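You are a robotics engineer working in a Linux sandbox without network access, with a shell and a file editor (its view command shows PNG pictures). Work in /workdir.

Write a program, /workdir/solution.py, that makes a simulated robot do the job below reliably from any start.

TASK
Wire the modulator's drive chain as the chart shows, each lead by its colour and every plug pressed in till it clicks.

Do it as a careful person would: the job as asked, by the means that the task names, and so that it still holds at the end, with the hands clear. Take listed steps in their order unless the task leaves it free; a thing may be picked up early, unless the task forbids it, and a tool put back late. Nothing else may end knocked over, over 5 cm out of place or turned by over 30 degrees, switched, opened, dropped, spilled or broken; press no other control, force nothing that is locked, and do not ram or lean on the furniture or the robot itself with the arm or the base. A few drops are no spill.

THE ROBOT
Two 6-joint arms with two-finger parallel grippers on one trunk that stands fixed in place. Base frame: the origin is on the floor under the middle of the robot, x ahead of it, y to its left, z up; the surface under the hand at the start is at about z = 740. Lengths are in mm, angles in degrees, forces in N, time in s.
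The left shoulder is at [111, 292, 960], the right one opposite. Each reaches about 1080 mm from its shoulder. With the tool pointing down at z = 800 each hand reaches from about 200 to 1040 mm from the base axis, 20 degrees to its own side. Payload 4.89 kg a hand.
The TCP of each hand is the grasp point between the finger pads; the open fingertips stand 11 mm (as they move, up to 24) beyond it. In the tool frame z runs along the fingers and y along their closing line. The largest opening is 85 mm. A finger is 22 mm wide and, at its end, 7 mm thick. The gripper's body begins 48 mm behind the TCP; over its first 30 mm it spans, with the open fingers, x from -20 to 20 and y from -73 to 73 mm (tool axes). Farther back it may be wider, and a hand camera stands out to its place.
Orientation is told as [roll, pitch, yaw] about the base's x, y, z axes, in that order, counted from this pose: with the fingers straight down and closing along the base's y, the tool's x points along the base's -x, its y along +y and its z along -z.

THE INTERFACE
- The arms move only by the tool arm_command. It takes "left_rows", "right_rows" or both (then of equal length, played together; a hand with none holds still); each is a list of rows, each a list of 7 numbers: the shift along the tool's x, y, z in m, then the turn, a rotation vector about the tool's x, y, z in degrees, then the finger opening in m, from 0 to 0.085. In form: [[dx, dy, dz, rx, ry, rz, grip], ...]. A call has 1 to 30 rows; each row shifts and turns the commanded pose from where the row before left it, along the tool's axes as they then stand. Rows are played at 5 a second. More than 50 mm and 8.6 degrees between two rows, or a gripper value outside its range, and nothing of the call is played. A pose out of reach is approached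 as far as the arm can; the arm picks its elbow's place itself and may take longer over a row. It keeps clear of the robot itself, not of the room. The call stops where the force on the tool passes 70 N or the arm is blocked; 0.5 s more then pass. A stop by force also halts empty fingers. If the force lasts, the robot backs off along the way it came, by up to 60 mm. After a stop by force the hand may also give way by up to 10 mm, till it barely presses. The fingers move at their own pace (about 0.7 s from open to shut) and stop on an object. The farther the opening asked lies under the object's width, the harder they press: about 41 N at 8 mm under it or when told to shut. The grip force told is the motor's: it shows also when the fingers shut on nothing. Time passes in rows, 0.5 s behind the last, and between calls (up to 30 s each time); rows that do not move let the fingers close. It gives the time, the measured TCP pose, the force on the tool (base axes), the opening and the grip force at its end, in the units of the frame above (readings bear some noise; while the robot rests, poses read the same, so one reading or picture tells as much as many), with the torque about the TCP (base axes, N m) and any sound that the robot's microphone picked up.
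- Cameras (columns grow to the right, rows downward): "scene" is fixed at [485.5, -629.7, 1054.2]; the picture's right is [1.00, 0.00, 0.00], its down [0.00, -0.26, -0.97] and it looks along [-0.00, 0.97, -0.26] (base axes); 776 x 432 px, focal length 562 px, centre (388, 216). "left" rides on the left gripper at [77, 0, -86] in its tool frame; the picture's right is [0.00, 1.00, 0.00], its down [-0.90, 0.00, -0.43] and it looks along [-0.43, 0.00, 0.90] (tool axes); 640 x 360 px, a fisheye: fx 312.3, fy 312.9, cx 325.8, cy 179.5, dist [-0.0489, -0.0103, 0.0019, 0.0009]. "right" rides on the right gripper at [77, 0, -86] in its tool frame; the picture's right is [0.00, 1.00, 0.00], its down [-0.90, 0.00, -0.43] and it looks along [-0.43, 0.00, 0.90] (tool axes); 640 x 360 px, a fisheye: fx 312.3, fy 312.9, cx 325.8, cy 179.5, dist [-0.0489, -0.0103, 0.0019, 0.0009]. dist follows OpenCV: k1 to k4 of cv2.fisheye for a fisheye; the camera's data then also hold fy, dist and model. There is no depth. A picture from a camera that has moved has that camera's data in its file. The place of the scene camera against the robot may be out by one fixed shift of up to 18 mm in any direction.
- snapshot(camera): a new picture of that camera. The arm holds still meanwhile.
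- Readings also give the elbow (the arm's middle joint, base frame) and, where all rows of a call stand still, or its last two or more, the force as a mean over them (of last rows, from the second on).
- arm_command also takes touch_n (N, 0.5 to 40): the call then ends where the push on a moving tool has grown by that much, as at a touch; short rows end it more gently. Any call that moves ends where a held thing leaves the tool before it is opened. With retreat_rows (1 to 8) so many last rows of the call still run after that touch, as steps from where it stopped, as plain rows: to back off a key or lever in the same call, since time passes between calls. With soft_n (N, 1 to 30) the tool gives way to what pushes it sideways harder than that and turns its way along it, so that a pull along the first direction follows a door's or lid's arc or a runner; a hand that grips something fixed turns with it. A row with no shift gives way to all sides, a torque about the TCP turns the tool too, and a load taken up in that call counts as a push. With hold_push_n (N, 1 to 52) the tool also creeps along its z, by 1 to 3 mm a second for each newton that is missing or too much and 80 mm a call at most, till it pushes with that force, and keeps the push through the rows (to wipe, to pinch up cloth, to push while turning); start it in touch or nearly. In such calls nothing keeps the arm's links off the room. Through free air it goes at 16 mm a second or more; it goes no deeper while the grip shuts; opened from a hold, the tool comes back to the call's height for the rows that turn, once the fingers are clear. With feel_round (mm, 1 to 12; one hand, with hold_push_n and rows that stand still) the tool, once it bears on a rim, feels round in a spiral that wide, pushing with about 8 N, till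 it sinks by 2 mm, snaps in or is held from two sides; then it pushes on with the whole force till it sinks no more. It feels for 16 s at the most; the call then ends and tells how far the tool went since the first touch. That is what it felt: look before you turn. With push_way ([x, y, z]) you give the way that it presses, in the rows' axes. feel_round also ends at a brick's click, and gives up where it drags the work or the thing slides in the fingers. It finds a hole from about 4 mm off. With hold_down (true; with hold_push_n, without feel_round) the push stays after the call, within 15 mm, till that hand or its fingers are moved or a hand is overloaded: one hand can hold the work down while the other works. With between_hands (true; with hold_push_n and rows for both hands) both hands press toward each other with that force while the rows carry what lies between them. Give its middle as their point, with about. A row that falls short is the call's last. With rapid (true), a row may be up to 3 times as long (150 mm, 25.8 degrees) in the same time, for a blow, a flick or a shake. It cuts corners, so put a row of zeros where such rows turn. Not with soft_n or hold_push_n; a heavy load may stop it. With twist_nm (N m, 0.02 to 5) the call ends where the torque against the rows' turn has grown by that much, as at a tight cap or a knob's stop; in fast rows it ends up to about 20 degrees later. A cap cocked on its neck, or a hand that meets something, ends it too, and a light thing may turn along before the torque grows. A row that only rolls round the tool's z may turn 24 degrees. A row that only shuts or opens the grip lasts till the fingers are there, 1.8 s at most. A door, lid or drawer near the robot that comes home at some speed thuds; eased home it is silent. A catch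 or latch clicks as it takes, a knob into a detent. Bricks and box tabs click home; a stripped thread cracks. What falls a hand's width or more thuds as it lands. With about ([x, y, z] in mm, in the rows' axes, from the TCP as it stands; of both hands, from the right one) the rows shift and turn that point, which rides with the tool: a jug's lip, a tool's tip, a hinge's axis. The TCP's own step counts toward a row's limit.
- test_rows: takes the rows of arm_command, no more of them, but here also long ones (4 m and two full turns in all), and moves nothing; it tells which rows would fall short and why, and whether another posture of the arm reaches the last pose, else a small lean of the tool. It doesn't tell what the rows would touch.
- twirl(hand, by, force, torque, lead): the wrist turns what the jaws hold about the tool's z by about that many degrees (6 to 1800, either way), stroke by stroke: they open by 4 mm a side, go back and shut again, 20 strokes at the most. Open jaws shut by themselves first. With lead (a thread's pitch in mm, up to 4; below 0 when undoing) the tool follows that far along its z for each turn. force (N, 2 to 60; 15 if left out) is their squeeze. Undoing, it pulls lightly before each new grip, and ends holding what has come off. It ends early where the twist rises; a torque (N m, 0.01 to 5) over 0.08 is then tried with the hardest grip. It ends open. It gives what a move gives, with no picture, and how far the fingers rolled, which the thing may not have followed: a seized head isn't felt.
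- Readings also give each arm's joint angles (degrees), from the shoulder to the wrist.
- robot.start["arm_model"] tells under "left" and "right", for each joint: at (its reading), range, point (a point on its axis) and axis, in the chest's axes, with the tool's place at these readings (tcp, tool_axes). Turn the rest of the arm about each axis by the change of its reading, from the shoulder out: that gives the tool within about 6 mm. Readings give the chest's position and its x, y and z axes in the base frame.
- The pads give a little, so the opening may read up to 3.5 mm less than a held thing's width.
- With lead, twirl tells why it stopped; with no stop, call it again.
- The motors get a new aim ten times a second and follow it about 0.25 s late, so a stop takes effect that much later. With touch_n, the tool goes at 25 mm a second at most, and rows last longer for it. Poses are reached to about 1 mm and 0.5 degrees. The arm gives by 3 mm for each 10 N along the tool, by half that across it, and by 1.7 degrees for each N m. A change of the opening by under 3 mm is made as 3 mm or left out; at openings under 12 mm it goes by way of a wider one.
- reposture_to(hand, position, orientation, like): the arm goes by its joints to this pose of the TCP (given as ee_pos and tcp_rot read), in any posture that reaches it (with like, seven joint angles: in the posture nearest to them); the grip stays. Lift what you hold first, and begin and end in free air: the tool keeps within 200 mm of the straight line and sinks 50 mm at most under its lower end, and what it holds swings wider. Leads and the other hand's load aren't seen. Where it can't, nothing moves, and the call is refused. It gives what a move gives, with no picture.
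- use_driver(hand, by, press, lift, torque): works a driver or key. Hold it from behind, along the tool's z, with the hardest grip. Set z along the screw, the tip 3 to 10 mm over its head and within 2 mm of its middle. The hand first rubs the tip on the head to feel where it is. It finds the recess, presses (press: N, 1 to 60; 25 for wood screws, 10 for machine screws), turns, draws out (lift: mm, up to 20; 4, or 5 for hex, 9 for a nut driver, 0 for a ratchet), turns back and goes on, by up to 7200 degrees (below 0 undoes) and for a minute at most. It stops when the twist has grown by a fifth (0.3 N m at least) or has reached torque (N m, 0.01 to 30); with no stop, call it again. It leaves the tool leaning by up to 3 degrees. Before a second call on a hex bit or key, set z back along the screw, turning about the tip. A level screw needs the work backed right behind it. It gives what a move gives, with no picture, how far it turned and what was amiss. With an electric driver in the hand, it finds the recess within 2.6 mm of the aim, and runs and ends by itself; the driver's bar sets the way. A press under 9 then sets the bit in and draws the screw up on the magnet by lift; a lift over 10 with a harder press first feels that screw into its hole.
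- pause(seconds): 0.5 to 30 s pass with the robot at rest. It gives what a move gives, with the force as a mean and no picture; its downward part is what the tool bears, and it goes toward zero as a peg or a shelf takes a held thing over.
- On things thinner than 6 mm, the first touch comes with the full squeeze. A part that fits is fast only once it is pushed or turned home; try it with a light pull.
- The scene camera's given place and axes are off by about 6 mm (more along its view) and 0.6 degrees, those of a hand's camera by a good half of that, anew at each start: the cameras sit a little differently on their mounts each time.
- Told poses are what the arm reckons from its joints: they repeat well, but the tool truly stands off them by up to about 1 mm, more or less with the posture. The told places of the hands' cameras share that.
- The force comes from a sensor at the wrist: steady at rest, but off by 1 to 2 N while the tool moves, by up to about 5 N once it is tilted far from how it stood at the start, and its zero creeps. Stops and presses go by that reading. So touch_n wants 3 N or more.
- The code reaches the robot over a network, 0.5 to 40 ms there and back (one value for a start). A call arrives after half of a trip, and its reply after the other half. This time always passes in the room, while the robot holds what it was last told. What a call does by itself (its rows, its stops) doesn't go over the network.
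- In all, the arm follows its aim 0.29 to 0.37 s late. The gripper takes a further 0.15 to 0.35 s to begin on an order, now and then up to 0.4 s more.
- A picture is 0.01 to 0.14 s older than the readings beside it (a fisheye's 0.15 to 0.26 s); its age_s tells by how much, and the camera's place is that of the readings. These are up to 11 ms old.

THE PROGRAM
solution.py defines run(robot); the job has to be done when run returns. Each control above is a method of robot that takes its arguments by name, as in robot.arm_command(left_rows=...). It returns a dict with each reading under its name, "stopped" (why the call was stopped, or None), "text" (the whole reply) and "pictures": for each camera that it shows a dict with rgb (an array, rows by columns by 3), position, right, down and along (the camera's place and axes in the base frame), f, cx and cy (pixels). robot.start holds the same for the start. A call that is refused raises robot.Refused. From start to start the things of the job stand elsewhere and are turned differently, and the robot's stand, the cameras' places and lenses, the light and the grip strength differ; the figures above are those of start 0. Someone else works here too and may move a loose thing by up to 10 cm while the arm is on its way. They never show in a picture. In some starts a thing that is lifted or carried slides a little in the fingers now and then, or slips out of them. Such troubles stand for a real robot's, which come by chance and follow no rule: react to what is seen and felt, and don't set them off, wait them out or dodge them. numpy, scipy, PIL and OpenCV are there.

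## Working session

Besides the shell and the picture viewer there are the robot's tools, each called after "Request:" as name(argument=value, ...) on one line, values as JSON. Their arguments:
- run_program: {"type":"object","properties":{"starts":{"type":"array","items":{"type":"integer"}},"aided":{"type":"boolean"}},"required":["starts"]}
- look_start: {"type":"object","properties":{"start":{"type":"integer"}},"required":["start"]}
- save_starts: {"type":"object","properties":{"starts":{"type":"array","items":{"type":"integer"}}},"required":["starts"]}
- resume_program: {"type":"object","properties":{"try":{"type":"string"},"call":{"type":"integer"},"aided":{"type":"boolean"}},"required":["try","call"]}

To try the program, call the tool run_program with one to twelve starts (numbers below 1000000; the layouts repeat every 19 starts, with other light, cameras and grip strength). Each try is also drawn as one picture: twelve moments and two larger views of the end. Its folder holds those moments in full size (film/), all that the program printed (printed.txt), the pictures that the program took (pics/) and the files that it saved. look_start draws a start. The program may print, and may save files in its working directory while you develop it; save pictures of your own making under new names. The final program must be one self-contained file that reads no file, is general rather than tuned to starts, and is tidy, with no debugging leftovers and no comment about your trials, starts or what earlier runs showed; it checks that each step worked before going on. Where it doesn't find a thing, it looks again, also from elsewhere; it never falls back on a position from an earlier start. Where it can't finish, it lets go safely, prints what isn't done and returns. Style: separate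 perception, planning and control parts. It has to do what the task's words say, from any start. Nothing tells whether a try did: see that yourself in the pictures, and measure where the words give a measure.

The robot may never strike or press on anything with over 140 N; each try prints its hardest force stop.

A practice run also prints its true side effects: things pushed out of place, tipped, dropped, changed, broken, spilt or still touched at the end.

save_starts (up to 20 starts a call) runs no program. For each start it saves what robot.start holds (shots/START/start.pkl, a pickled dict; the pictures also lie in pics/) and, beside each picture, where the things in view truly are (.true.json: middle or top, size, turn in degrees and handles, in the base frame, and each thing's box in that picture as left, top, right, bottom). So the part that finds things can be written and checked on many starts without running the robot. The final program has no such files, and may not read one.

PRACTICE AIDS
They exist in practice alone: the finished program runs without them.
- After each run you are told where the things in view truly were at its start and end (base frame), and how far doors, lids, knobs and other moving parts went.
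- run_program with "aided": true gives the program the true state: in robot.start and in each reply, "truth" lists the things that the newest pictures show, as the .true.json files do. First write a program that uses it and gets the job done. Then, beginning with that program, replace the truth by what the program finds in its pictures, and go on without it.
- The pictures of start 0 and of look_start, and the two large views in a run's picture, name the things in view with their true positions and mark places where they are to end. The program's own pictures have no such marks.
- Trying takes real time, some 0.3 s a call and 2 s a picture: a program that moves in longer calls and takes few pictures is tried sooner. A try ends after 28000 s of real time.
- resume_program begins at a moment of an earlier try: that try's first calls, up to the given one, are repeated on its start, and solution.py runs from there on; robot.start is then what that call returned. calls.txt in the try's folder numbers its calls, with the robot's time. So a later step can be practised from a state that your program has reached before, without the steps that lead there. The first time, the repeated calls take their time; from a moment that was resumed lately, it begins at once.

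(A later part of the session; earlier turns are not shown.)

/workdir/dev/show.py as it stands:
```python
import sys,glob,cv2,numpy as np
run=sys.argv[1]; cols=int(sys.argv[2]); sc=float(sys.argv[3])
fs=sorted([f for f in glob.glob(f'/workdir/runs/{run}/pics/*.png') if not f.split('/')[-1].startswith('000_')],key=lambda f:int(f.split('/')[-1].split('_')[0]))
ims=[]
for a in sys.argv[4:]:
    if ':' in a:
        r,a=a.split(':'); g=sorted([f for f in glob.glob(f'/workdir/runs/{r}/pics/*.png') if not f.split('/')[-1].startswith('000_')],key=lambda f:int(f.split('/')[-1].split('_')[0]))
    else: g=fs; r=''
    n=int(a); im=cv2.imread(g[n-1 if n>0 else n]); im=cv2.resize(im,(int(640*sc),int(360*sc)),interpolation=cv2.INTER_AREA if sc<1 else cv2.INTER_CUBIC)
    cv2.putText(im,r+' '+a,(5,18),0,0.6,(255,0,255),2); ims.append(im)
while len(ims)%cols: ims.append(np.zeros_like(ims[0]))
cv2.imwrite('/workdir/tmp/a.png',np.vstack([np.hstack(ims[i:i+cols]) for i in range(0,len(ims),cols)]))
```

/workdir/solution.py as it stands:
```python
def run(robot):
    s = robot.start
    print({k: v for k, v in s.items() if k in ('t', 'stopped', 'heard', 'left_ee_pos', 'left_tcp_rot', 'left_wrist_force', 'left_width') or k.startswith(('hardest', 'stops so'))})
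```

```bash
cd /workdir && sed -n 297,397p runs/022_start100/calls.txt | awk '{printf "%s:%s%s(%.1f) ", $1,$2,($4=="snapshot"?"S":""),$2-p; p=$2}'
```

```text
297:682.5S(682.5) 298:685.2(2.7) 299:685.2S(0.0) 300:687.9(2.7) 301:687.9S(0.0) 302:698.3(10.4) 303:702.0(3.7) 304:703.6(1.6) 305:705.1(1.5) 306:706.5(1.4) 307:707.9(1.4) 308:709.4(1.5) 309:710.8(1.4) 310:712.2(1.4) 311:713.7(1.5) 312:715.1(1.4) 313:716.8(1.7) 314:720.4(3.6) 315:723.1(2.7) 316:732.3(9.2) 317:735.5(3.2) 318:736.8(1.3) 319:742.4(5.6) 320:746.5(4.1) 321:750.3(3.8) 322:755.6(5.3) 323:756.6(1.0) 324:757.9(1.3) 325:759.5(1.6) 326:760.9(1.4) 327:762.4(1.5) 328:763.6(1.2) 329:764.6(1.0) 330:765.9(1.3) 331:767.5(1.6) 332:769.0(1.5) 333:770.4(1.4) 334:771.8(1.4) 335:773.3(1.5) 336:774.7(1.4) 337:776.1(1.4) 338:777.6(1.5) 339:778.6(1.0) 340:780.7(2.1) 341:783.1(2.4) 342:784.2(1.1) 343:785.8(1.6) 344:787.2(1.4) 345:788.9(1.7) 346:790.9(2.0) 347:793.4(2.5) 348:795.4(2.0) 349:797.5(2.1) 350:799.3(1.8) 351:801.3(2.0) 352:803.0(1.7) 353:804.6(1.6) 354:807.7(3.1) 355:809.5(1.8) 356:809.5S(0.0) 357:812.2(2.7) 358:812.3S(0.1) 359:815.0(2.7) 360:815.0S(0.0) 361:824.5(9.5) 362:824.5S(0.0) 363:826.0(1.5) 364:826.0S(0.0) 365:830.1(4.1) 366:830.9(0.8) 367:833.4(2.5) 368:836.2(2.8) 369:838.0(1.8) 370:838.1S(0.1) 371:841.8(3.7) 372:845.4(3.6) 373:861.0(15.6) 374:863.7(2.7) 375:867.1(3.4) 376:872.4(5.3) 377:873.4(1.0) 378:874.7(1.3) 379:876.3(1.6) 380:877.8(1.5) 381:879.2(1.4) 382:880.6(1.4) 383:882.1(1.5) 384:883.5(1.4) 385:885.0(1.5) 386:886.4(1.4) 387:887.8(1.4) 388:888.9(1.1) 389:890.9(2.0) 390:893.4(2.5) 391:894.4(1.0) 392:896.3(1.9) 393:897.7(1.4) 394:899.3(1.6) 395:901.4(2.1) 396:903.2(1.8) 397:905.2(2.0) 
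```

Request:
resume_program(try="022_start100", call=353)

```text
start 100: the program ran to its end; ended at 805 s after 0 calls; force stops 1, the hardest at 86 N; side effects: none; picture: runs/026_start100/film.png
truly, at the start (base frame, mm): blue coax lead middle [610.0, 534.0, 743.0]; blue coax plug middle [507.0, 535.0, 747.0], turned -76.0 degrees; blue coax plug middle [520.0, 484.0, 747.0], turned -76.0 degrees; red coax lead middle [617.0, 262.0, 772.0]; red coax plug middle [533.0, 310.0, 747.0], turned -102.0 degrees; red coax plug middle [522.0, 258.0, 747.0], turned -102.0 degrees; white coax lead middle [504.0, 310.0, 743.0]; white coax plug middle [401.0, 308.0, 747.0], turned -73.0 degrees; white coax plug middle [417.0, 256.0, 747.0], turned -73.0 degrees; green coax lead middle [492.0, 55.0, 743.0]; green coax plug middle [401.0, 104.0, 747.0], turned -103.0 degrees; green coax plug middle [389.0, 51.0, 747.0], turned -103.0 degrees; yellow coax lead middle [567.0, -46.0, 742.0]; yellow coax plug middle [479.0, -10.0, 747.0], turned -81.0 degrees; yellow coax plug middle [487.0, -63.0, 747.0], turned -81.0 degrees; slotted holder middle [548.0, -190.0, 757.0], turned -90.0 degrees
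truly, at the end (base frame, mm): blue coax lead middle [610.0, 534.0, 743.0]; blue coax plug middle [507.0, 535.0, 747.0], turned -76.0 degrees; blue coax plug middle [520.0, 484.0, 747.0], turned -76.0 degrees; red coax lead middle [700.0, 169.0, 785.0]; red coax plug middle [663.0, 150.0, 787.0], turned -168.0 degrees; red coax plug middle [663.0, 223.0, 788.0], turned -115.0 degrees; white coax lead middle [504.0, 310.0, 743.0]; white coax plug middle [401.0, 308.0, 747.0], turned -73.0 degrees; white coax plug middle [417.0, 256.0, 747.0], turned -73.0 degrees; green coax lead middle [492.0, 55.0, 743.0]; green coax plug middle [401.0, 104.0, 747.0], turned -103.0 degrees; green coax plug middle [389.0, 51.0, 747.0], turned -103.0 degrees; yellow coax lead middle [646.0, 286.0, 786.0]; yellow coax plug middle [554.0, 250.0, 751.0], turned 83.0 degrees; yellow coax plug middle [662.0, 335.0, 787.0], turned -96.0 degrees; wiring chart middle [906.0, 210.0, 873.0], turned -86.0 degrees
{'stopped': None, 't': 804.6, 'left_ee_pos': [663.7, 335.9, 834.3], 'left_tcp_rot': [-0.3, -0.1, -17.9], 'left_wrist_force': [1.2, 0.1, -0.5], 'left_width': 15.6, 'stops so far': '1, the hardest at 86 N'}
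```

Request:
resume_program(try="022_start100", call=300)

```text
start 100: the program ran to its end; ended at 688 s after 0 calls; force stops 1, the hardest at 86 N; side effects: none; picture: runs/027_start100/film.png
truly, at the start (base frame, mm): blue coax lead middle [610.0, 534.0, 743.0]; blue coax plug middle [507.0, 535.0, 747.0], turned -76.0 degrees; blue coax plug middle [520.0, 484.0, 747.0], turned -76.0 degrees; red coax lead middle [617.0, 262.0, 772.0]; red coax plug middle [533.0, 310.0, 747.0], turned -102.0 degrees; red coax plug middle [522.0, 258.0, 747.0], turned -102.0 degrees; white coax lead middle [504.0, 310.0, 743.0]; white coax plug middle [401.0, 308.0, 747.0], turned -73.0 degrees; white coax plug middle [417.0, 256.0, 747.0], turned -73.0 degrees; green coax lead middle [492.0, 55.0, 743.0]; green coax plug middle [401.0, 104.0, 747.0], turned -103.0 degrees; green coax plug middle [389.0, 51.0, 747.0], turned -103.0 degrees; yellow coax lead middle [567.0, -46.0, 742.0]; yellow coax plug middle [479.0, -10.0, 747.0], turned -81.0 degrees; yellow coax plug middle [487.0, -63.0, 747.0], turned -81.0 degrees; slotted holder middle [548.0, -190.0, 757.0], turned -90.0 degrees
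truly, at the end (base frame, mm): blue coax lead middle [610.0, 534.0, 743.0]; blue coax plug middle [507.0, 535.0, 747.0], turned -76.0 degrees; blue coax plug middle [520.0, 484.0, 747.0], turned -76.0 degrees; red coax lead middle [700.0, 169.0, 785.0]; red coax plug middle [663.0, 150.0, 787.0], turned -168.0 degrees; red coax plug middle [663.0, 223.0, 788.0], turned -115.0 degrees; white coax lead middle [504.0, 310.0, 743.0]; white coax plug middle [401.0, 308.0, 747.0], turned -73.0 degrees; white coax plug middle [417.0, 256.0, 747.0], turned -73.0 degrees; green coax lead middle [492.0, 55.0, 743.0]; green coax plug middle [401.0, 104.0, 747.0], turned -103.0 degrees; green coax plug middle [389.0, 51.0, 747.0], turned -103.0 degrees; yellow coax lead middle [615.0, 282.0, 775.0]; yellow coax plug middle [499.0, 224.0, 751.0], turned 106.0 degrees; yellow coax plug middle [663.0, 335.0, 789.0], turned -101.0 degrees; slotted holder middle [548.0, -190.0, 757.0], turned -90.0 degrees
{'stopped': None, 't': 687.9, 'left_ee_pos': [578.2, -49.6, 1001.1], 'left_tcp_rot': [-0.2, 21.9, 0.1], 'left_wrist_force': [1.6, 0.0, 0.1], 'left_width': 85.3, 'stops so far': '1, the hardest at 86 N'}
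```

```bash
cd /workdir && sed -n 70,300p runs/022_start100/calls.txt | awk '{printf "%s%s(%.1f) ", $1,($4=="snapshot"?"S":""),$2-p; p=$2}'; python3 dev/show.py 022_start100 3 0.8 31 35 36 37 41 42 43 47 48 52 53 54
```

```text
70S(144.5) 71(2.7) 72S(0.0) 73(2.8) 74S(0.0) 75(11.1) 76S(0.0) 77(1.5) 78S(0.0) 79(2.8) 80(0.8) 81(2.5) 82(3.0) 83(0.8) 84(1.8) 85(10.5) 86(1.8) 87(2.5) 88(0.9) 89(1.4) 90(3.0) 91(3.1) 92S(0.0) 93(2.7) 94S(0.0) 95(2.7) 96S(0.1) 97(11.1) 98S(0.0) 99(1.5) 100S(0.0) 101(2.4) 102(0.8) 103(2.5) 104(3.0) 105(0.9) 106(1.6) 107S(0.0) 108(3.8) 109(3.8) 110(18.6) 111(2.8) 112(3.6) 113(5.3) 114(1.0) 115(1.3) 116(1.6) 117(1.5) 118(1.4) 119(1.4) 120(1.5) 121(1.4) 122(1.4) 123(1.5) 124(1.4) 125(1.5) 126(1.0) 127(2.0) 128(2.5) 129(1.0) 130(1.7) 131(1.4) 132(1.6) 133(2.1) 134(2.6) 135(1.9) 136(2.0) 137(1.8) 138(1.7) 139(3.0) 140(2.7) 141S(0.0) 142(2.7) 143S(0.0) 144(2.7) 145S(0.1) 146(9.8) 147S(0.0) 148(1.5) 149S(0.1) 150(2.4) 151(0.8) 152(2.4) 153(3.3) 154(0.8) 155(1.9) 156S(0.0) 157(3.7) 158(2.8) 159(9.3) 160(3.2) 161(1.2) 162(5.7) 163(4.0) 164(3.5) 165(5.3) 166(1.0) 167(1.3) 168(1.6) 169(1.4) 170(1.5) 171(1.4) 172(1.5) 173(1.4) 174(1.4) 175(1.5) 176(1.4) 177(1.4) 178(1.1) 179(2.0) 180(2.5) 181(1.0) 182(2.0) 183(1.7) 184(1.6) 185(2.0) 186(2.1) 187(1.8) 188(2.0) 189(1.9) 190(2.0) 191(1.9) 192(2.0) 193(2.1) 194(2.0) 195(0.9) 196(1.1) 197(1.6) 198(3.0) 199(1.9) 200S(0.0) 201(2.7) 202S(0.1) 203(2.7) 204S(0.0) 205(9.5) 206S(0.1) 207(1.5) 208S(0.0) 209(3.8) 210(0.8) 211(2.4) 212(3.2) 213(0.9) 214(1.6) 215S(0.0) 216(3.7) 217(3.9) 218(8.2) 219(14.5) 220(1.9) 221(2.5) 222(0.8) 223(1.7) 224(3.0) 225(2.1) 226S(0.0) 227(2.7) 228S(0.0) 229(2.7) 230S(0.0) 231(9.7) 232S(0.1) 233(1.5) 234S(0.0) 235(2.5) 236(0.9) 237(2.4) 238(2.9) 239(1.6) 240S(0.0) 241(3.7) 242(3.3) 243(13.0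) 244(10.4) 245(1.8) 246(2.4) 247(0.9) 248(1.6) 249(3.1) 250(2.8) 251S(0.0) 252(2.8) 253S(0.0) 254(2.7) 255S(0.0) 256(9.3) 257S(0.0) 258(1.5) 259S(0.0) 260(2.2) 261(0.9) 262(2.4) 263(2.8) 264(1.9) 265(2.2) 266(1.8) 267(2.6) 268(0.9) 269(1.4) 270(3.0) 271(2.9) 272S(0.0) 273(2.7) 274S(0.0) 275(2.7) 276S(0.1) 277(9.1) 278S(0.0) 279(1.5) 280S(0.1) 281(2.1) 282(0.9) 283(2.4) 284(2.8) 285(1.7) 286S(0.0) 287(3.7) 288(3.5) 289(8.5) 290(10.8) 291(1.8) 292(2.2) 293(0.8) 294(1.7) 295(3.0) 296(2.7) 297S(0.0) 298(2.7) 299S(0.0) 300(2.7) 
```

View /workdir/tmp/a.png

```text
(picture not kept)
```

Request:
resume_program(try="022_start100", call=195)

```text
start 100: the program ran to its end; ended at 427 s after 0 calls; force stops 1, the hardest at 86 N; side effects: rf yellow lead is still touched; picture: runs/028_start100/film.png
truly, at the start (base frame, mm): blue coax lead middle [610.0, 534.0, 743.0]; blue coax plug middle [507.0, 535.0, 747.0], turned -76.0 degrees; blue coax plug middle [520.0, 484.0, 747.0], turned -76.0 degrees; red coax lead middle [617.0, 262.0, 772.0]; red coax plug middle [533.0, 310.0, 747.0], turned -102.0 degrees; red coax plug middle [522.0, 258.0, 747.0], turned -102.0 degrees; white coax lead middle [504.0, 310.0, 743.0]; white coax plug middle [401.0, 308.0, 747.0], turned -73.0 degrees; white coax plug middle [417.0, 256.0, 747.0], turned -73.0 degrees; green coax lead middle [492.0, 55.0, 743.0]; green coax plug middle [401.0, 104.0, 747.0], turned -103.0 degrees; green coax plug middle [389.0, 51.0, 747.0], turned -103.0 degrees; yellow coax lead middle [567.0, -46.0, 742.0]; yellow coax plug middle [479.0, -10.0, 747.0], turned -81.0 degrees; yellow coax plug middle [487.0, -63.0, 747.0], turned -81.0 degrees; slotted holder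 middle [548.0, -190.0, 757.0], turned -90.0 degrees
truly, at the end (base frame, mm): blue coax lead middle [610.0, 534.0, 743.0]; blue coax plug middle [507.0, 535.0, 747.0], turned -76.0 degrees; blue coax plug middle [520.0, 484.0, 747.0], turned -76.0 degrees; red coax lead middle [700.0, 169.0, 785.0]; red coax plug middle [663.0, 150.0, 787.0], turned -168.0 degrees; red coax plug middle [663.0, 223.0, 788.0], turned -115.0 degrees; white coax lead middle [504.0, 310.0, 743.0]; white coax plug middle [401.0, 308.0, 747.0], turned -73.0 degrees; white coax plug middle [417.0, 256.0, 747.0], turned -73.0 degrees; green coax lead middle [492.0, 55.0, 743.0]; green coax plug middle [401.0, 104.0, 747.0], turned -103.0 degrees; green coax plug middle [389.0, 51.0, 747.0], turned -103.0 degrees; yellow coax lead middle [626.0, 283.0, 779.0]; yellow coax plug middle [499.0, 201.0, 747.0], turned 122.0 degrees; yellow coax plug middle [663.0, 335.0, 789.0], turned -100.0 degrees; wiring chart middle [906.0, 210.0, 873.0], turned -86.0 degrees
{'stopped': 'stopped in row 3 (left hand): the force on the tool passed its limit at 86 N (the readings are from after the stop); the commanded pose is now the measured one', 't': 427.2, 'left_ee_pos': [666.4, 333.6, 832.2], 'left_tcp_rot': [0.9, -2.4, -17.9], 'left_wrist_force': [-0.4, -0.4, 0.1], 'left_width': 4.7, 'heard': 'snap', 'stops so far': '1, the hardest at 86 N'}
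```

```bash
cd /workdir && cp old/final1.py solution.py && md5sum solution.py && python3 dev/show.py 022_start98 3 0.8 72 73 74 75 76 79 82 83 86 87 106 107 110 111 112
```

```text
7aa0741c4a78dc5d312aa82e9f4aa8bf  solution.py
```

View /workdir/tmp/a.png

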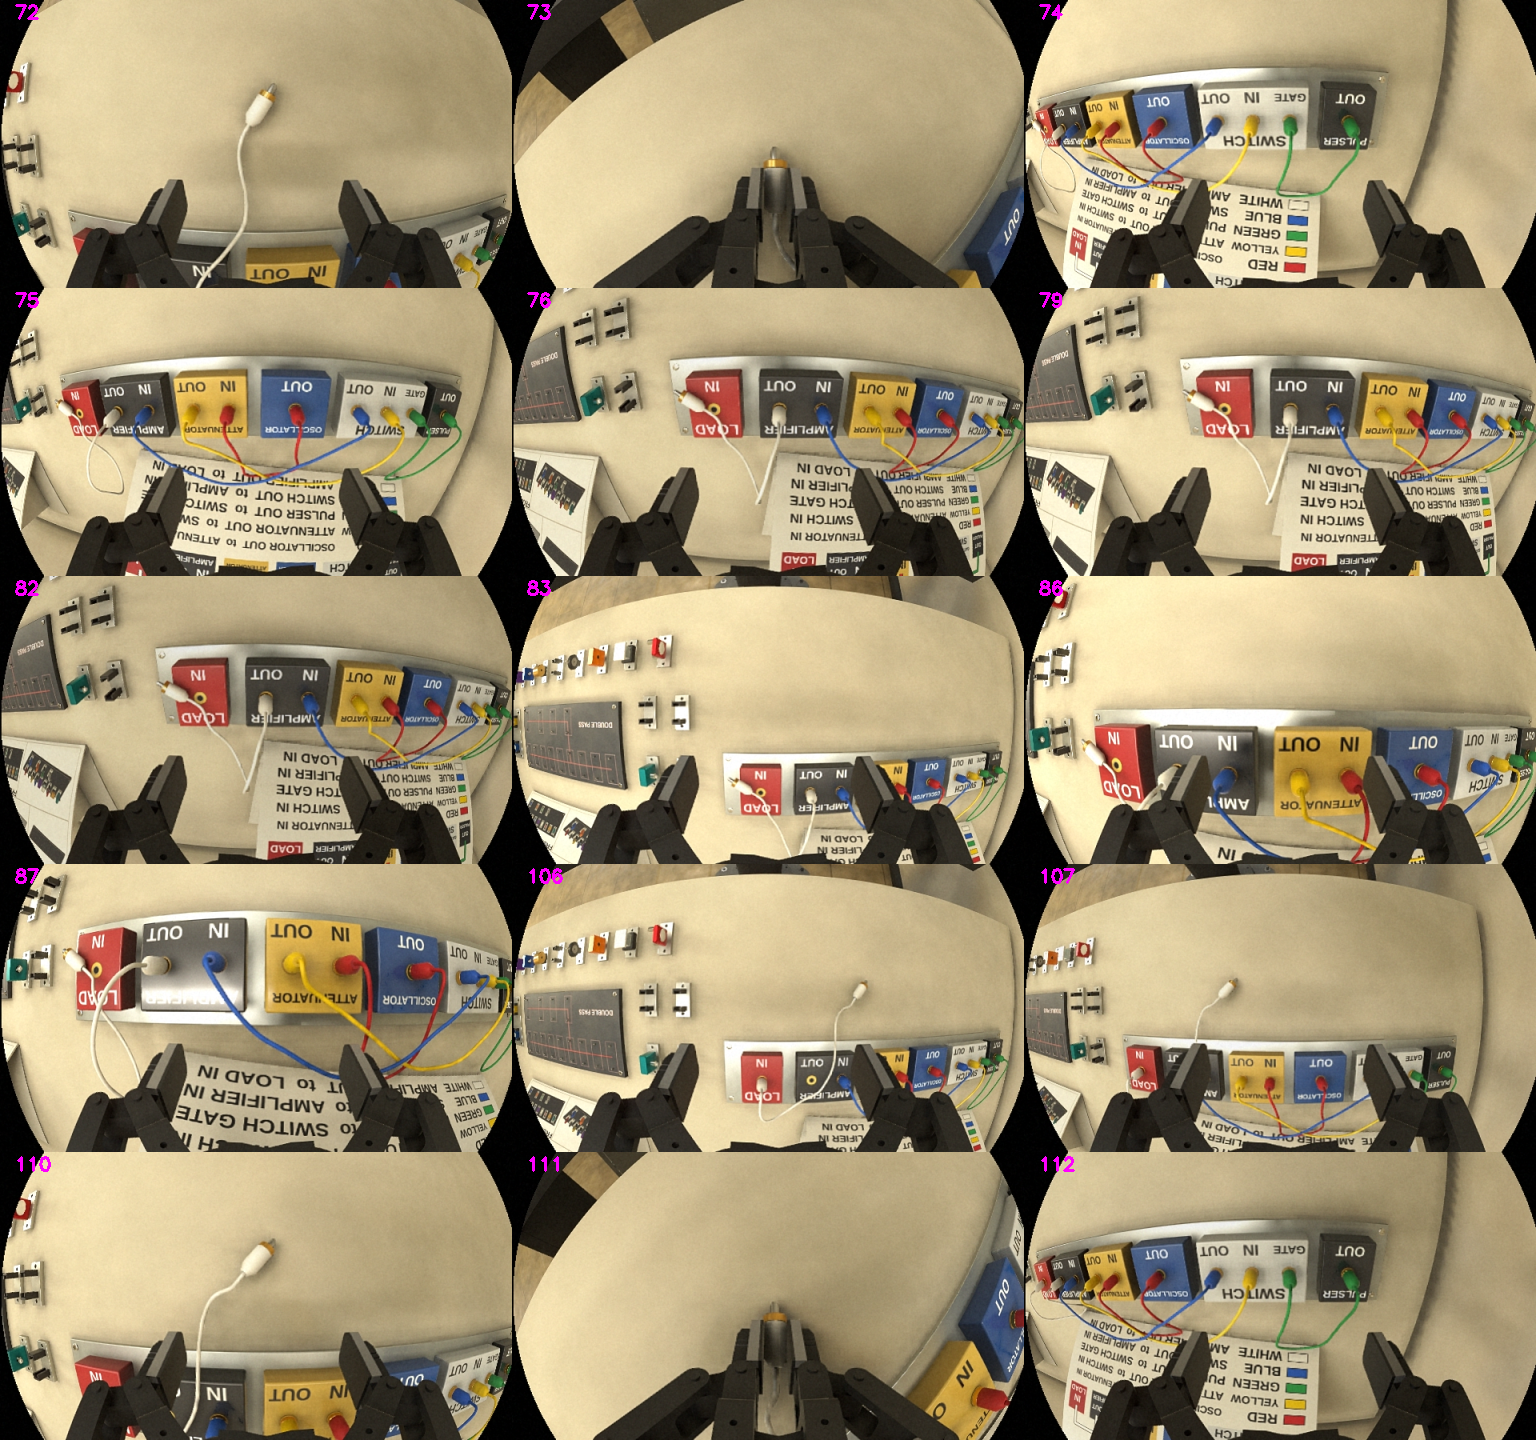

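```bash
cd /workdir && cmp solution.py runs/022_start98/solution.py && echo "same file as run 022"
```

```text
same file as run 022
```

Request:
run_program(starts=[192,194,198,200,202,205,206,212,214,220])

```text
start 192: the program ran to its end; ended at 1115 s after 505 calls; force stops 0; side effects: none; picture: runs/029_start192/film.png
truly, at the start (base frame, mm): blue coax lead middle [536.0, 419.0, 748.0]; blue coax plug middle [449.0, 407.0, 747.0], turned -67.0 degrees; blue coax plug middle [470.0, 359.0, 747.0], turned -67.0 degrees; red coax lead middle [450.0, 426.0, 743.0]; red coax plug middle [354.0, 387.0, 747.0], turned -52.0 degrees; red coax plug middle [388.0, 344.0, 747.0], turned -52.0 degrees; white coax lead middle [478.0, 185.0, 743.0]; white coax plug middle [391.0, 240.0, 747.0], turned -107.0 degrees; white coax plug middle [375.0, 189.0, 747.0], turned -107.0 degrees; green coax lead middle [537.0, 67.0, 746.0]; green coax plug middle [492.0, 116.0, 747.0], turned -88.0 degrees; green coax plug middle [493.0, 62.0, 747.0], turned -88.0 degrees; yellow coax lead middle [468.0, -52.0, 743.0]; yellow coax plug middle [371.0, -18.0, 747.0], turned -94.0 degrees; yellow coax plug middle [367.0, -72.0, 747.0], turned -94.0 degrees; slotted holder middle [598.0, -140.0, 757.0], turned -90.0 degrees
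truly, at the end (base frame, mm): blue coax lead middle [653.0, 222.0, 816.0]; blue coax plug middle [613.0, 345.0, 788.0], turned -77.0 degrees; blue coax plug middle [613.0, 103.0, 787.0], turned -83.0 degrees; red coax lead middle [669.0, 258.0, 802.0]; red coax plug middle [613.0, 272.0, 787.0], turned -119.0 degrees; red coax plug middle [613.0, 200.0, 787.0], turned -66.0 degrees; white coax lead middle [675.0, 27.0, 820.0]; white coax plug middle [613.0, -15.0, 787.0], turned -63.0 degrees; white coax plug middle [613.0, 57.0, 787.0], turned 81.0 degrees; green coax lead middle [638.0, 441.0, 791.0]; green coax plug middle [613.0, 425.0, 789.0], turned -78.0 degrees; green coax plug middle [612.0, 490.0, 786.0], turned 57.0 degrees; yellow coax lead middle [656.0, 272.0, 807.0]; yellow coax plug middle [613.0, 385.0, 788.0], turned 180.0 degrees; yellow coax plug middle [613.0, 160.0, 787.0], turned -69.0 degrees; wiring chart middle [795.0, 313.0, 873.0], turned -90.0 degrees
Setback (green): the hand didn't get there: stopped in row 3 (left hand): the force on the tool changed by as much as was asked; the commanded pose now lies on the row's line, as far along as the tool got
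All five leads are plugged in.

start 194: the program ran to its end; ended at 1218 s after 552 calls; force stops 0; side effects: none; picture: runs/029_start194/film.png
truly, at the start (base frame, mm): blue coax lead middle [545.0, 430.0, 743.0]; blue coax plug middle [482.0, 512.0, 747.0], turned -126.0 degrees; blue coax plug middle [449.0, 468.0, 747.0], turned -126.0 degrees; red coax lead middle [530.0, 353.0, 744.0]; red coax plug middle [430.0, 323.0, 747.0], turned -58.0 degrees; red coax plug middle [461.0, 279.0, 747.0], turned -57.0 degrees; white coax lead middle [560.0, 203.0, 743.0]; white coax plug middle [464.0, 219.0, 747.0], turned -51.0 degrees; white coax plug middle [498.0, 177.0, 747.0], turned -51.0 degrees; green coax lead middle [587.0, 22.0, 743.0]; green coax plug middle [540.0, -1.0, 747.0], turned -99.0 degrees; green coax plug middle [532.0, -54.0, 747.0], turned -99.0 degrees; yellow coax lead middle [532.0, -67.0, 743.0]; yellow coax plug middle [432.0, -94.0, 747.0], turned -60.0 degrees; yellow coax plug middle [459.0, -140.0, 747.0], turned -60.0 degrees; slotted holder middle [548.0, -190.0, 757.0], turned -90.0 degrees
truly, at the end (base frame, mm): blue coax lead middle [705.0, 175.0, 812.0]; blue coax plug middle [663.0, 295.0, 786.0], turned -90.0 degrees; blue coax plug middle [663.0, 53.0, 787.0], turned -57.0 degrees; red coax lead middle [717.0, 191.0, 786.0]; red coax plug middle [663.0, 222.0, 787.0], turned -122.0 degrees; red coax plug middle [663.0, 150.0, 787.0], turned -84.0 degrees; white coax lead middle [702.0, -50.0, 787.0]; white coax plug middle [663.0, 7.0, 787.0], turned -115.0 degrees; white coax plug middle [663.0, -65.0, 787.0], turned -74.0 degrees; green coax lead middle [690.0, 410.0, 794.0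]; green coax plug middle [663.0, 440.0, 787.0], turned -74.0 degrees; green coax plug middle [662.0, 376.0, 787.0], turned 95.0 degrees; yellow coax lead middle [705.0, 228.0, 806.0]; yellow coax plug middle [663.0, 110.0, 787.0], turned -78.0 degrees; yellow coax plug middle [663.0, 335.0, 786.0], turned 73.0 degrees; isolator middle [448.0, -585.0, 762.0], turned -90.0 degrees
All five leads are plugged in.

start 198: the program ran to its end; ended at 1190 s after 549 calls; force stops 0; side effects: none; picture: runs/029_start198/film.png
truly, at the start (base frame, mm): blue coax lead middle [602.0, 527.0, 743.0]; blue coax plug middle [504.0, 555.0, 747.0], turned -92.0 degrees; blue coax plug middle [501.0, 503.0, 747.0], turned -92.0 degrees; red coax lead middle [565.0, 309.0, 742.0]; red coax plug middle [492.0, 353.0, 747.0], turned -114.0 degrees; red coax plug middle [470.0, 304.0, 747.0], turned -114.0 degrees; white coax lead middle [586.0, 183.0, 748.0]; white coax plug middle [505.0, 220.0, 747.0], turned -81.0 degrees; white coax plug middle [514.0, 167.0, 747.0], turned -81.0 degrees; green coax lead middle [481.0, 11.0, 743.0]; green coax plug middle [390.0, 60.0, 747.0], turned -103.0 degrees; green coax plug middle [378.0, 8.0, 747.0], turned -103.0 degrees; yellow coax lead middle [507.0, -84.0, 743.0]; yellow coax plug middle [405.0, -71.0, 747.0], turned -82.0 degrees; yellow coax plug middle [412.0, -124.0, 747.0], turned -82.0 degrees; slotted holder middle [548.0, -190.0, 757.0], turned -90.0 degrees
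truly, at the end (base frame, mm): blue coax lead middle [703.0, 177.0, 804.0]; blue coax plug middle [663.0, 53.0, 788.0], turned 44.0 degrees; blue coax plug middle [663.0, 295.0, 788.0], turned -87.0 degrees; red coax lead middle [711.0, 202.0, 789.0]; red coax plug middle [663.0, 223.0, 787.0], turned -81.0 degrees; red coax plug middle [663.0, 150.0, 786.0], turned -73.0 degrees; white coax lead middle [703.0, -13.0, 794.0]; white coax plug middle [663.0, -65.0, 786.0], turned -80.0 degrees; white coax plug middle [663.0, 7.0, 787.0], turned 100.0 degrees; green coax lead middle [718.0, 402.0, 785.0]; green coax plug middle [663.0, 440.0, 787.0], turned -84.0 degrees; green coax plug middle [664.0, 375.0, 787.0], turned -103.0 degrees; yellow coax lead middle [706.0, 222.0, 801.0]; yellow coax plug middle [663.0, 335.0, 787.0], turned -122.0 degrees; yellow coax plug middle [663.0, 110.0, 786.0], turned -74.0 degrees; isolator middle [448.0, -585.0, 762.0], turned -90.0 degrees
All five leads are plugged in.

start 200: the program ran to its end; ended at 1185 s after 539 calls; force stops 0; side effects: none; picture: runs/029_start200/film.png
truly, at the start (base frame, mm): blue coax lead middle [529.0, 424.0, 746.0]; blue coax plug middle [464.0, 455.0, 747.0], turned -121.0 degrees; blue coax plug middle [437.0, 410.0, 747.0], turned -121.0 degrees; red coax lead middle [450.0, 355.0, 743.0]; red coax plug middle [365.0, 424.0, 747.0], turned -80.0 degrees; red coax plug middle [375.0, 371.0, 747.0], turned -80.0 degrees; white coax lead middle [527.0, 207.0, 743.0]; white coax plug middle [487.0, 306.0, 747.0], turned -115.0 degrees; white coax plug middle [465.0, 257.0, 747.0], turned -115.0 degrees; green coax lead middle [474.0, 30.0, 743.0]; green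 coax plug middle [399.0, 100.0, 747.0], turned -117.0 degrees; green coax plug middle [374.0, 52.0, 747.0], turned -117.0 degrees; yellow coax lead middle [469.0, -75.0, 743.0]; yellow coax plug middle [367.0, -87.0, 747.0], turned -68.0 degrees; yellow coax plug middle [387.0, -137.0, 747.0], turned -68.0 degrees; slotted holder middle [598.0, -190.0, 757.0], turned -90.0 degrees
truly, at the end (base frame, mm): blue coax lead middle [648.0, 178.0, 812.0]; blue coax plug middle [613.0, 295.0, 787.0], turned -85.0 degrees; blue coax plug middle [612.0, 53.0, 787.0], turned -98.0 degrees; red coax lead middle [640.0, 146.0, 800.0]; red coax plug middle [613.0, 150.0, 787.0], turned -100.0 degrees; red coax plug middle [613.0, 223.0, 787.0], turned -100.0 degrees; white coax lead middle [665.0, -11.0, 804.0]; white coax plug middle [613.0, -65.0, 787.0], turned -71.0 degrees; white coax plug middle [613.0, 7.0, 787.0], turned 103.0 degrees; green coax lead middle [673.0, 401.0, 803.0]; green coax plug middle [614.0, 375.0, 787.0], turned 63.0 degrees; green coax plug middle [613.0, 440.0, 786.0], turned -78.0 degrees; yellow coax lead middle [658.0, 221.0, 808.0]; yellow coax plug middle [613.0, 335.0, 786.0], turned -106.0 degrees; yellow coax plug middle [613.0, 110.0, 788.0], turned -68.0 degrees; isolator middle [398.0, -585.0, 762.0], turned -90.0 degrees
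All five leads are plugged in.

start 202: the program ran to its end; ended at 1107 s after 504 calls; force stops 0; side effects: none; picture: runs/029_start202/film.png
truly, at the start (base frame, mm): blue coax lead middle [579.0, 481.0, 747.0]; blue coax plug middle [552.0, 524.0, 747.0], turned -121.0 degrees; blue coax plug middle [525.0, 479.0, 747.0], turned -121.0 degrees; red coax lead middle [498.0, 390.0, 743.0]; red coax plug middle [405.0, 436.0, 747.0], turned -101.0 degrees; red coax plug middle [395.0, 383.0, 747.0], turned -101.0 degrees; white coax lead middle [483.0, 245.0, 743.0]; white coax plug middle [397.0, 302.0, 747.0], turned -108.0 degrees; white coax plug middle [380.0, 251.0, 747.0], turned -108.0 degrees; green coax lead middle [579.0, 58.0, 746.0]; green coax plug middle [499.0, 104.0, 747.0], turned -104.0 degrees; green coax plug middle [486.0, 52.0, 747.0], turned -104.0 degrees; yellow coax lead middle [500.0, 48.0, 743.0]; yellow coax plug middle [423.0, 116.0, 747.0], turned -116.0 degrees; yellow coax plug middle [399.0, 68.0, 747.0], turned -116.0 degrees; slotted holder middle [548.0, -140.0, 757.0], turned -90.0 degrees
truly, at the end (base frame, mm): blue coax lead middle [699.0, 228.0, 809.0]; blue coax plug middle [663.0, 103.0, 788.0], turned -148.0 degrees; blue coax plug middle [663.0, 345.0, 787.0], turned -100.0 degrees; red coax lead middle [715.0, 243.0, 784.0]; red coax plug middle [663.0, 273.0, 787.0], turned -122.0 degrees; red coax plug middle [663.0, 200.0, 787.0], turned -79.0 degrees; white coax lead middle [723.0, 29.0, 833.0]; white coax plug middle [663.0, -15.0, 787.0], turned -75.0 degrees; white coax plug middle [663.0, 58.0, 788.0], turned 102.0 degrees; green coax lead middle [702.0, 448.0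, 782.0]; green coax plug middle [662.0, 425.0, 787.0], turned -88.0 degrees; green coax plug middle [663.0, 490.0, 787.0], turned -80.0 degrees; yellow coax lead middle [707.0, 271.0, 801.0]; yellow coax plug middle [663.0, 385.0, 786.0], turned -123.0 degrees; yellow coax plug middle [663.0, 160.0, 788.0], turned -78.0 degrees; wiring chart middle [865.0, 265.0, 873.0], turned -95.0 degrees
All five leads are plugged in.

start 205: the program ran to its end; ended at 1140 s after 500 calls; force stops 0; side effects: none; picture: runs/029_start205/film.png
truly, at the start (base frame, mm): blue coax lead middle [516.0, 427.0, 743.0]; blue coax plug middle [441.0, 497.0, 747.0], turned -118.0 degrees; blue coax plug middle [415.0, 450.0, 747.0], turned -118.0 degrees; red coax lead middle [557.0, 323.0, 742.0]; red coax plug middle [459.0, 348.0, 747.0], turned -60.0 degrees; red coax plug middle [487.0, 301.0, 747.0], turned -60.0 degrees; white coax lead middle [587.0, 183.0, 746.0]; white coax plug middle [528.0, 168.0, 747.0], turned -105.0 degrees; white coax plug middle [514.0, 116.0, 747.0], turned -105.0 degrees; green coax lead middle [529.0, 175.0, 743.0]; green coax plug middle [428.0, 191.0, 747.0], turned -84.0 degrees; green coax plug middle [433.0, 137.0, 747.0], turned -84.0 degrees; yellow coax lead middle [552.0, -45.0, 742.0]; yellow coax plug middle [454.0, -8.0, 747.0], turned -81.0 degrees; yellow coax plug middle [462.0, -62.0, 747.0], turned -81.0 degrees; slotted holder middle [548.0, -190.0, 757.0], turned -90.0 degrees
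truly, at the end (base frame, mm): blue coax lead middle [679.0, 182.0, 811.0]; blue coax plug middle [662.0, 295.0, 787.0], turned -123.0 degrees; blue coax plug middle [663.0, 53.0, 787.0], turned -75.0 degrees; red coax lead middle [710.0, 175.0, 783.0]; red coax plug middle [663.0, 222.0, 787.0], turned -124.0 degrees; red coax plug middle [663.0, 150.0, 788.0], turned -74.0 degrees; white coax lead middle [659.0, -7.0, 795.0]; white coax plug middle [663.0, -65.0, 787.0], turned -77.0 degrees; white coax plug middle [663.0, 7.0, 787.0], turned -85.0 degrees; green coax lead middle [715.0, 401.0, 785.0]; green coax plug middle [663.0, 440.0, 786.0], turned -79.0 degrees; green coax plug middle [662.0, 375.0, 787.0], turned -93.0 degrees; yellow coax lead middle [708.0, 230.0, 823.0]; yellow coax plug middle [663.0, 110.0, 787.0], turned -80.0 degrees; yellow coax plug middle [663.0, 335.0, 787.0], turned 120.0 degrees; isolator middle [448.0, -585.0, 762.0], turned -90.0 degrees
Setback (blue): the plug doesn't sit well in the fingers
All five leads are plugged in.

start 206: the program ran to its end; ended at 1071 s after 484 calls; force stops 0; side effects: none; picture: runs/029_start206/film.png
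truly, at the start (base frame, mm): blue coax lead middle [488.0, 424.0, 743.0]; blue coax plug middle [407.0, 489.0, 747.0], turned -114.0 degrees; blue coax plug middle [386.0, 440.0, 747.0], turned -114.0 degrees; red coax lead middle [523.0, 232.0, 743.0]; red coax plug middle [445.0, 300.0, 747.0], turned -116.0 degrees; red coax plug middle [422.0, 251.0, 747.0], turned -116.0 degrees; white coax lead middle [571.0, 173.0, 746.0]; white coax plug middle [494.0, 172.0, 747.0], turned -102.0 degrees; white coax plug middle [483.0, 119.0, 747.0], turned -102.0 degrees; green coax lead middle [487.0, 36.0, 743.0]; green coax plug middle [402.0, 95.0, 747.0], turned -110.0 degrees; green coax plug middle [384.0, 44.0, 747.0], turned -110.0 degrees; yellow coax lead middle [543.0, 20.0, 744.0]; yellow coax plug middle [442.0, 55.0, 747.0], turned -80.0 degrees; yellow coax plug middle [451.0, 2.0, 747.0], turned -80.0 degrees; slotted holder middle [548.0, -190.0, 757.0], turned -90.0 degrees
truly, at the end (base frame, mm): blue coax lead middle [705.0, 176.0, 810.0]; blue coax plug middle [663.0, 296.0, 787.0], turned -120.0 degrees; blue coax plug middle [663.0, 53.0, 787.0], turned -80.0 degrees; red coax lead middle [720.0, 189.0, 797.0]; red coax plug middle [663.0, 150.0, 787.0], turned -82.0 degrees; red coax plug middle [663.0, 223.0, 787.0], turned 100.0 degrees; white coax lead middle [709.0, 1.0, 797.0]; white coax plug middle [663.0, 7.0, 788.0], turned -87.0 degrees; white coax plug middle [663.0, -65.0, 787.0], turned -79.0 degrees; green coax lead middle [722.0, 400.0, 801.0]; green coax plug middle [663.0, 375.0, 787.0], turned 62.0 degrees; green coax plug middle [663.0, 440.0, 787.0], turned -85.0 degrees; yellow coax lead middle [708.0, 217.0, 807.0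]; yellow coax plug middle [663.0, 335.0, 787.0], turned -140.0 degrees; yellow coax plug middle [663.0, 110.0, 787.0], turned -79.0 degrees; wiring chart middle [875.0, 160.0, 873.0], turned -83.0 degrees
All five leads are plugged in.

start 212: the program ran to its end; ended at 1361 s after 602 calls; force stops 0; side effects: none; picture: runs/029_start212/film.png
truly, at the start (base frame, mm): blue coax lead middle [505.0, 638.0, 743.0]; blue coax plug middle [400.0, 626.0, 747.0], turned -59.0 degrees; blue coax plug middle [427.0, 582.0, 747.0], turned -59.0 degrees; red coax lead middle [490.0, 318.0, 743.0]; red coax plug middle [423.0, 397.0, 747.0], turned -124.0 degrees; red coax plug middle [393.0, 352.0, 747.0], turned -124.0 degrees; white coax lead middle [517.0, 296.0, 743.0]; white coax plug middle [426.0, 285.0, 747.0], turned -69.0 degrees; white coax plug middle [445.0, 235.0, 747.0], turned -69.0 degrees; green coax lead middle [471.0, 102.0, 743.0]; green coax plug middle [389.0, 165.0, 747.0], turned -112.0 degrees; green coax plug middle [369.0, 115.0, 747.0], turned -112.0 degrees; yellow coax lead middle [494.0, -72.0, 743.0]; yellow coax plug middle [403.0, -23.0, 747.0], turned -97.0 degrees; yellow coax plug middle [396.0, -77.0, 747.0], turned -97.0 degrees; slotted holder middle [598.0, -90.0, 757.0], turned -90.0 degrees
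truly, at the end (base frame, mm): blue coax lead middle [655.0, 270.0, 813.0]; blue coax plug middle [613.0, 395.0, 787.0], turned -169.0 degrees; blue coax plug middle [613.0, 153.0, 787.0], turned -76.0 degrees; red coax lead middle [670.0, 295.0, 793.0]; red coax plug middle [613.0, 323.0, 787.0], turned -121.0 degrees; red coax plug middle [613.0, 250.0, 788.0], turned -70.0 degrees; white coax lead middle [660.0, 75.0, 788.0]; white coax plug middle [613.0, 107.0, 787.0], turned -124.0 degrees; white coax plug middle [613.0, 35.0, 787.0], turned 95.0 degrees; green coax lead middle [674.0, 502.0, 800.0]; green coax plug middle [613.0, 540.0, 788.0], turned -99.0 degrees; green coax plug middle [613.0, 475.0, 788.0], turned -105.0 degrees; yellow coax lead middle [658.0, 326.0, 810.0]; yellow coax plug middle [613.0, 210.0, 787.0], turned -83.0 degrees; yellow coax plug middle [613.0, 435.0, 786.0], turned 73.0 degrees; wiring chart middle [814.0, 302.0, 873.0], turned -98.0 degrees
Setback (white): the fingers can't get at the plug
Setback (white): the fingers can't get at the plug
Setback (white): the fingers can't get at the plug
Setback (white): the fingers can't get at the plug
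All five leads are plugged in.

start 214: the program ran to its end; ended at 1122 s after 500 calls; force stops 0; side effects: none; picture: runs/029_start214/film.png
truly, at the start (base frame, mm): blue coax lead middle [610.0, 534.0, 743.0]; blue coax plug middle [507.0, 535.0, 747.0], turned -76.0 degrees; blue coax plug middle [520.0, 484.0, 747.0], turned -76.0 degrees; red coax lead middle [617.0, 262.0, 772.0]; red coax plug middle [533.0, 310.0, 747.0], turned -102.0 degrees; red coax plug middle [522.0, 258.0, 747.0], turned -102.0 degrees; white coax lead middle [504.0, 310.0, 743.0]; white coax plug middle [401.0, 308.0, 747.0], turned -73.0 degrees; white coax plug middle [417.0, 256.0, 747.0], turned -73.0 degrees; green coax lead middle [492.0, 55.0, 743.0]; green coax plug middle [401.0, 104.0, 747.0], turned -103.0 degrees; green coax plug middle [389.0, 51.0, 747.0], turned -103.0 degrees; yellow coax lead middle [567.0, -46.0, 742.0]; yellow coax plug middle [479.0, -10.0, 747.0], turned -81.0 degrees; yellow coax plug middle [487.0, -63.0, 747.0], turned -81.0 degrees; slotted holder middle [548.0, -190.0, 757.0], turned -90.0 degrees
truly, at the end (base frame, mm): blue coax lead middle [701.0, 175.0, 812.0]; blue coax plug middle [663.0, 53.0, 788.0], turned 108.0 degrees; blue coax plug middle [663.0, 295.0, 786.0], turned -101.0 degrees; red coax lead middle [706.0, 161.0, 788.0]; red coax plug middle [663.0, 150.0, 787.0], turned 33.0 degrees; red coax plug middle [663.0, 223.0, 787.0], turned -113.0 degrees; white coax lead middle [720.0, -23.0, 842.0]; white coax plug middle [663.0, -65.0, 788.0], turned -71.0 degrees; white coax plug middle [663.0, 7.0, 787.0], turned 103.0 degrees; green coax lead middle [711.0, 402.0, 786.0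]; green coax plug middle [662.0, 375.0, 787.0], turned 55.0 degrees; green coax plug middle [663.0, 440.0, 787.0], turned -84.0 degrees; yellow coax lead middle [703.0, 213.0, 805.0]; yellow coax plug middle [663.0, 335.0, 787.0], turned -111.0 degrees; yellow coax plug middle [662.0, 110.0, 787.0], turned -120.0 degrees; isolator middle [448.0, -585.0, 762.0], turned -90.0 degrees
All five leads are plugged in.

start 220: the program ran to its end; ended at 2351 s after 1092 calls; force stops 0; side effects: none; picture: runs/029_start220/film.png
truly, at the start (base frame, mm): blue coax lead middle [440.0, 461.0, 743.0]; blue coax plug middle [367.0, 534.0, 747.0], turned -120.0 degrees; blue coax plug middle [340.0, 488.0, 747.0], turned -120.0 degrees; red coax lead middle [493.0, 368.0, 756.0]; red coax plug middle [435.0, 409.0, 747.0], turned -64.0 degrees; red coax plug middle [460.0, 361.0, 747.0], turned -63.0 degrees; white coax lead middle [384.0, 255.0, 743.0]; white coax plug middle [285.0, 226.0, 747.0], turned -58.0 degrees; white coax plug middle [314.0, 180.0, 747.0], turned -58.0 degrees; green coax lead middle [479.0, 106.0, 742.0]; green coax plug middle [419.0, 112.0, 747.0], turned -107.0 degrees; green coax plug middle [403.0, 61.0, 747.0], turned -107.0 degrees; yellow coax lead middle [444.0, -30.0, 748.0]; yellow coax plug middle [407.0, -8.0, 747.0], turned -95.0 degrees; yellow coax plug middle [403.0, -59.0, 747.0], turned -95.0 degrees; slotted holder middle [448.0, -140.0, 757.0], turned -90.0 degrees
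truly, at the end (base frame, mm): blue coax lead middle [604.0, 223.0, 806.0]; blue coax plug middle [563.0, 345.0, 787.0], turned -113.0 degrees; blue coax plug middle [563.0, 103.0, 787.0], turned -62.0 degrees; red coax lead middle [593.0, 224.0, 787.0]; red coax plug middle [563.0, 272.0, 787.0], turned -123.0 degrees; red coax plug middle [563.0, 200.0, 786.0], turned -72.0 degrees; white coax lead middle [622.0, 32.0, 836.0]; white coax plug middle [563.0, -15.0, 787.0], turned -73.0 degrees; white coax plug middle [563.0, 57.0, 787.0], turned 103.0 degrees; green coax lead middle [600.0, 477.0, 792.0]; green coax plug middle [563.0, 490.0, 788.0], turned -97.0 degrees; green coax plug middle [563.0, 425.0, 787.0], turned -88.0 degrees; yellow coax lead middle [575.0, 257.0, 832.0]; yellow coax plug middle [563.0, 160.0, 787.0], turned -60.0 degrees; yellow coax plug middle [563.0, 385.0, 786.0], turned 34.0 degrees; wiring chart middle [770.0, 282.0, 873.0], turned -80.0 degrees
Setback (yellow): no plug lies there
Setback (yellow): no plug lies there
Setback (yellow): no plug lies there
Setback (yellow): no plug lies there
Setback (yellow): no plug lies there
Setback (yellow): no plug lies there
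Setback (yellow): no plug lies there
Setback (yellow): no plug lies there
Setback (yellow): the fingers can't get at the jack
Setback (yellow): no plug lies there
Setback (yellow): no plug lies there
Setback (yellow): the hand didn't get there: stopped in row 6 (left hand): the force on the tool changed by as much as was asked; the commanded pose now lies on the row's line, as far along as the tool got
Setback (yellow): something lies under a finger
Setback (yellow): something lies under a finger
Setback (yellow): something lies under a finger
Setback (yellow): the plug doesn't come out
All five leads are plugged in.
```

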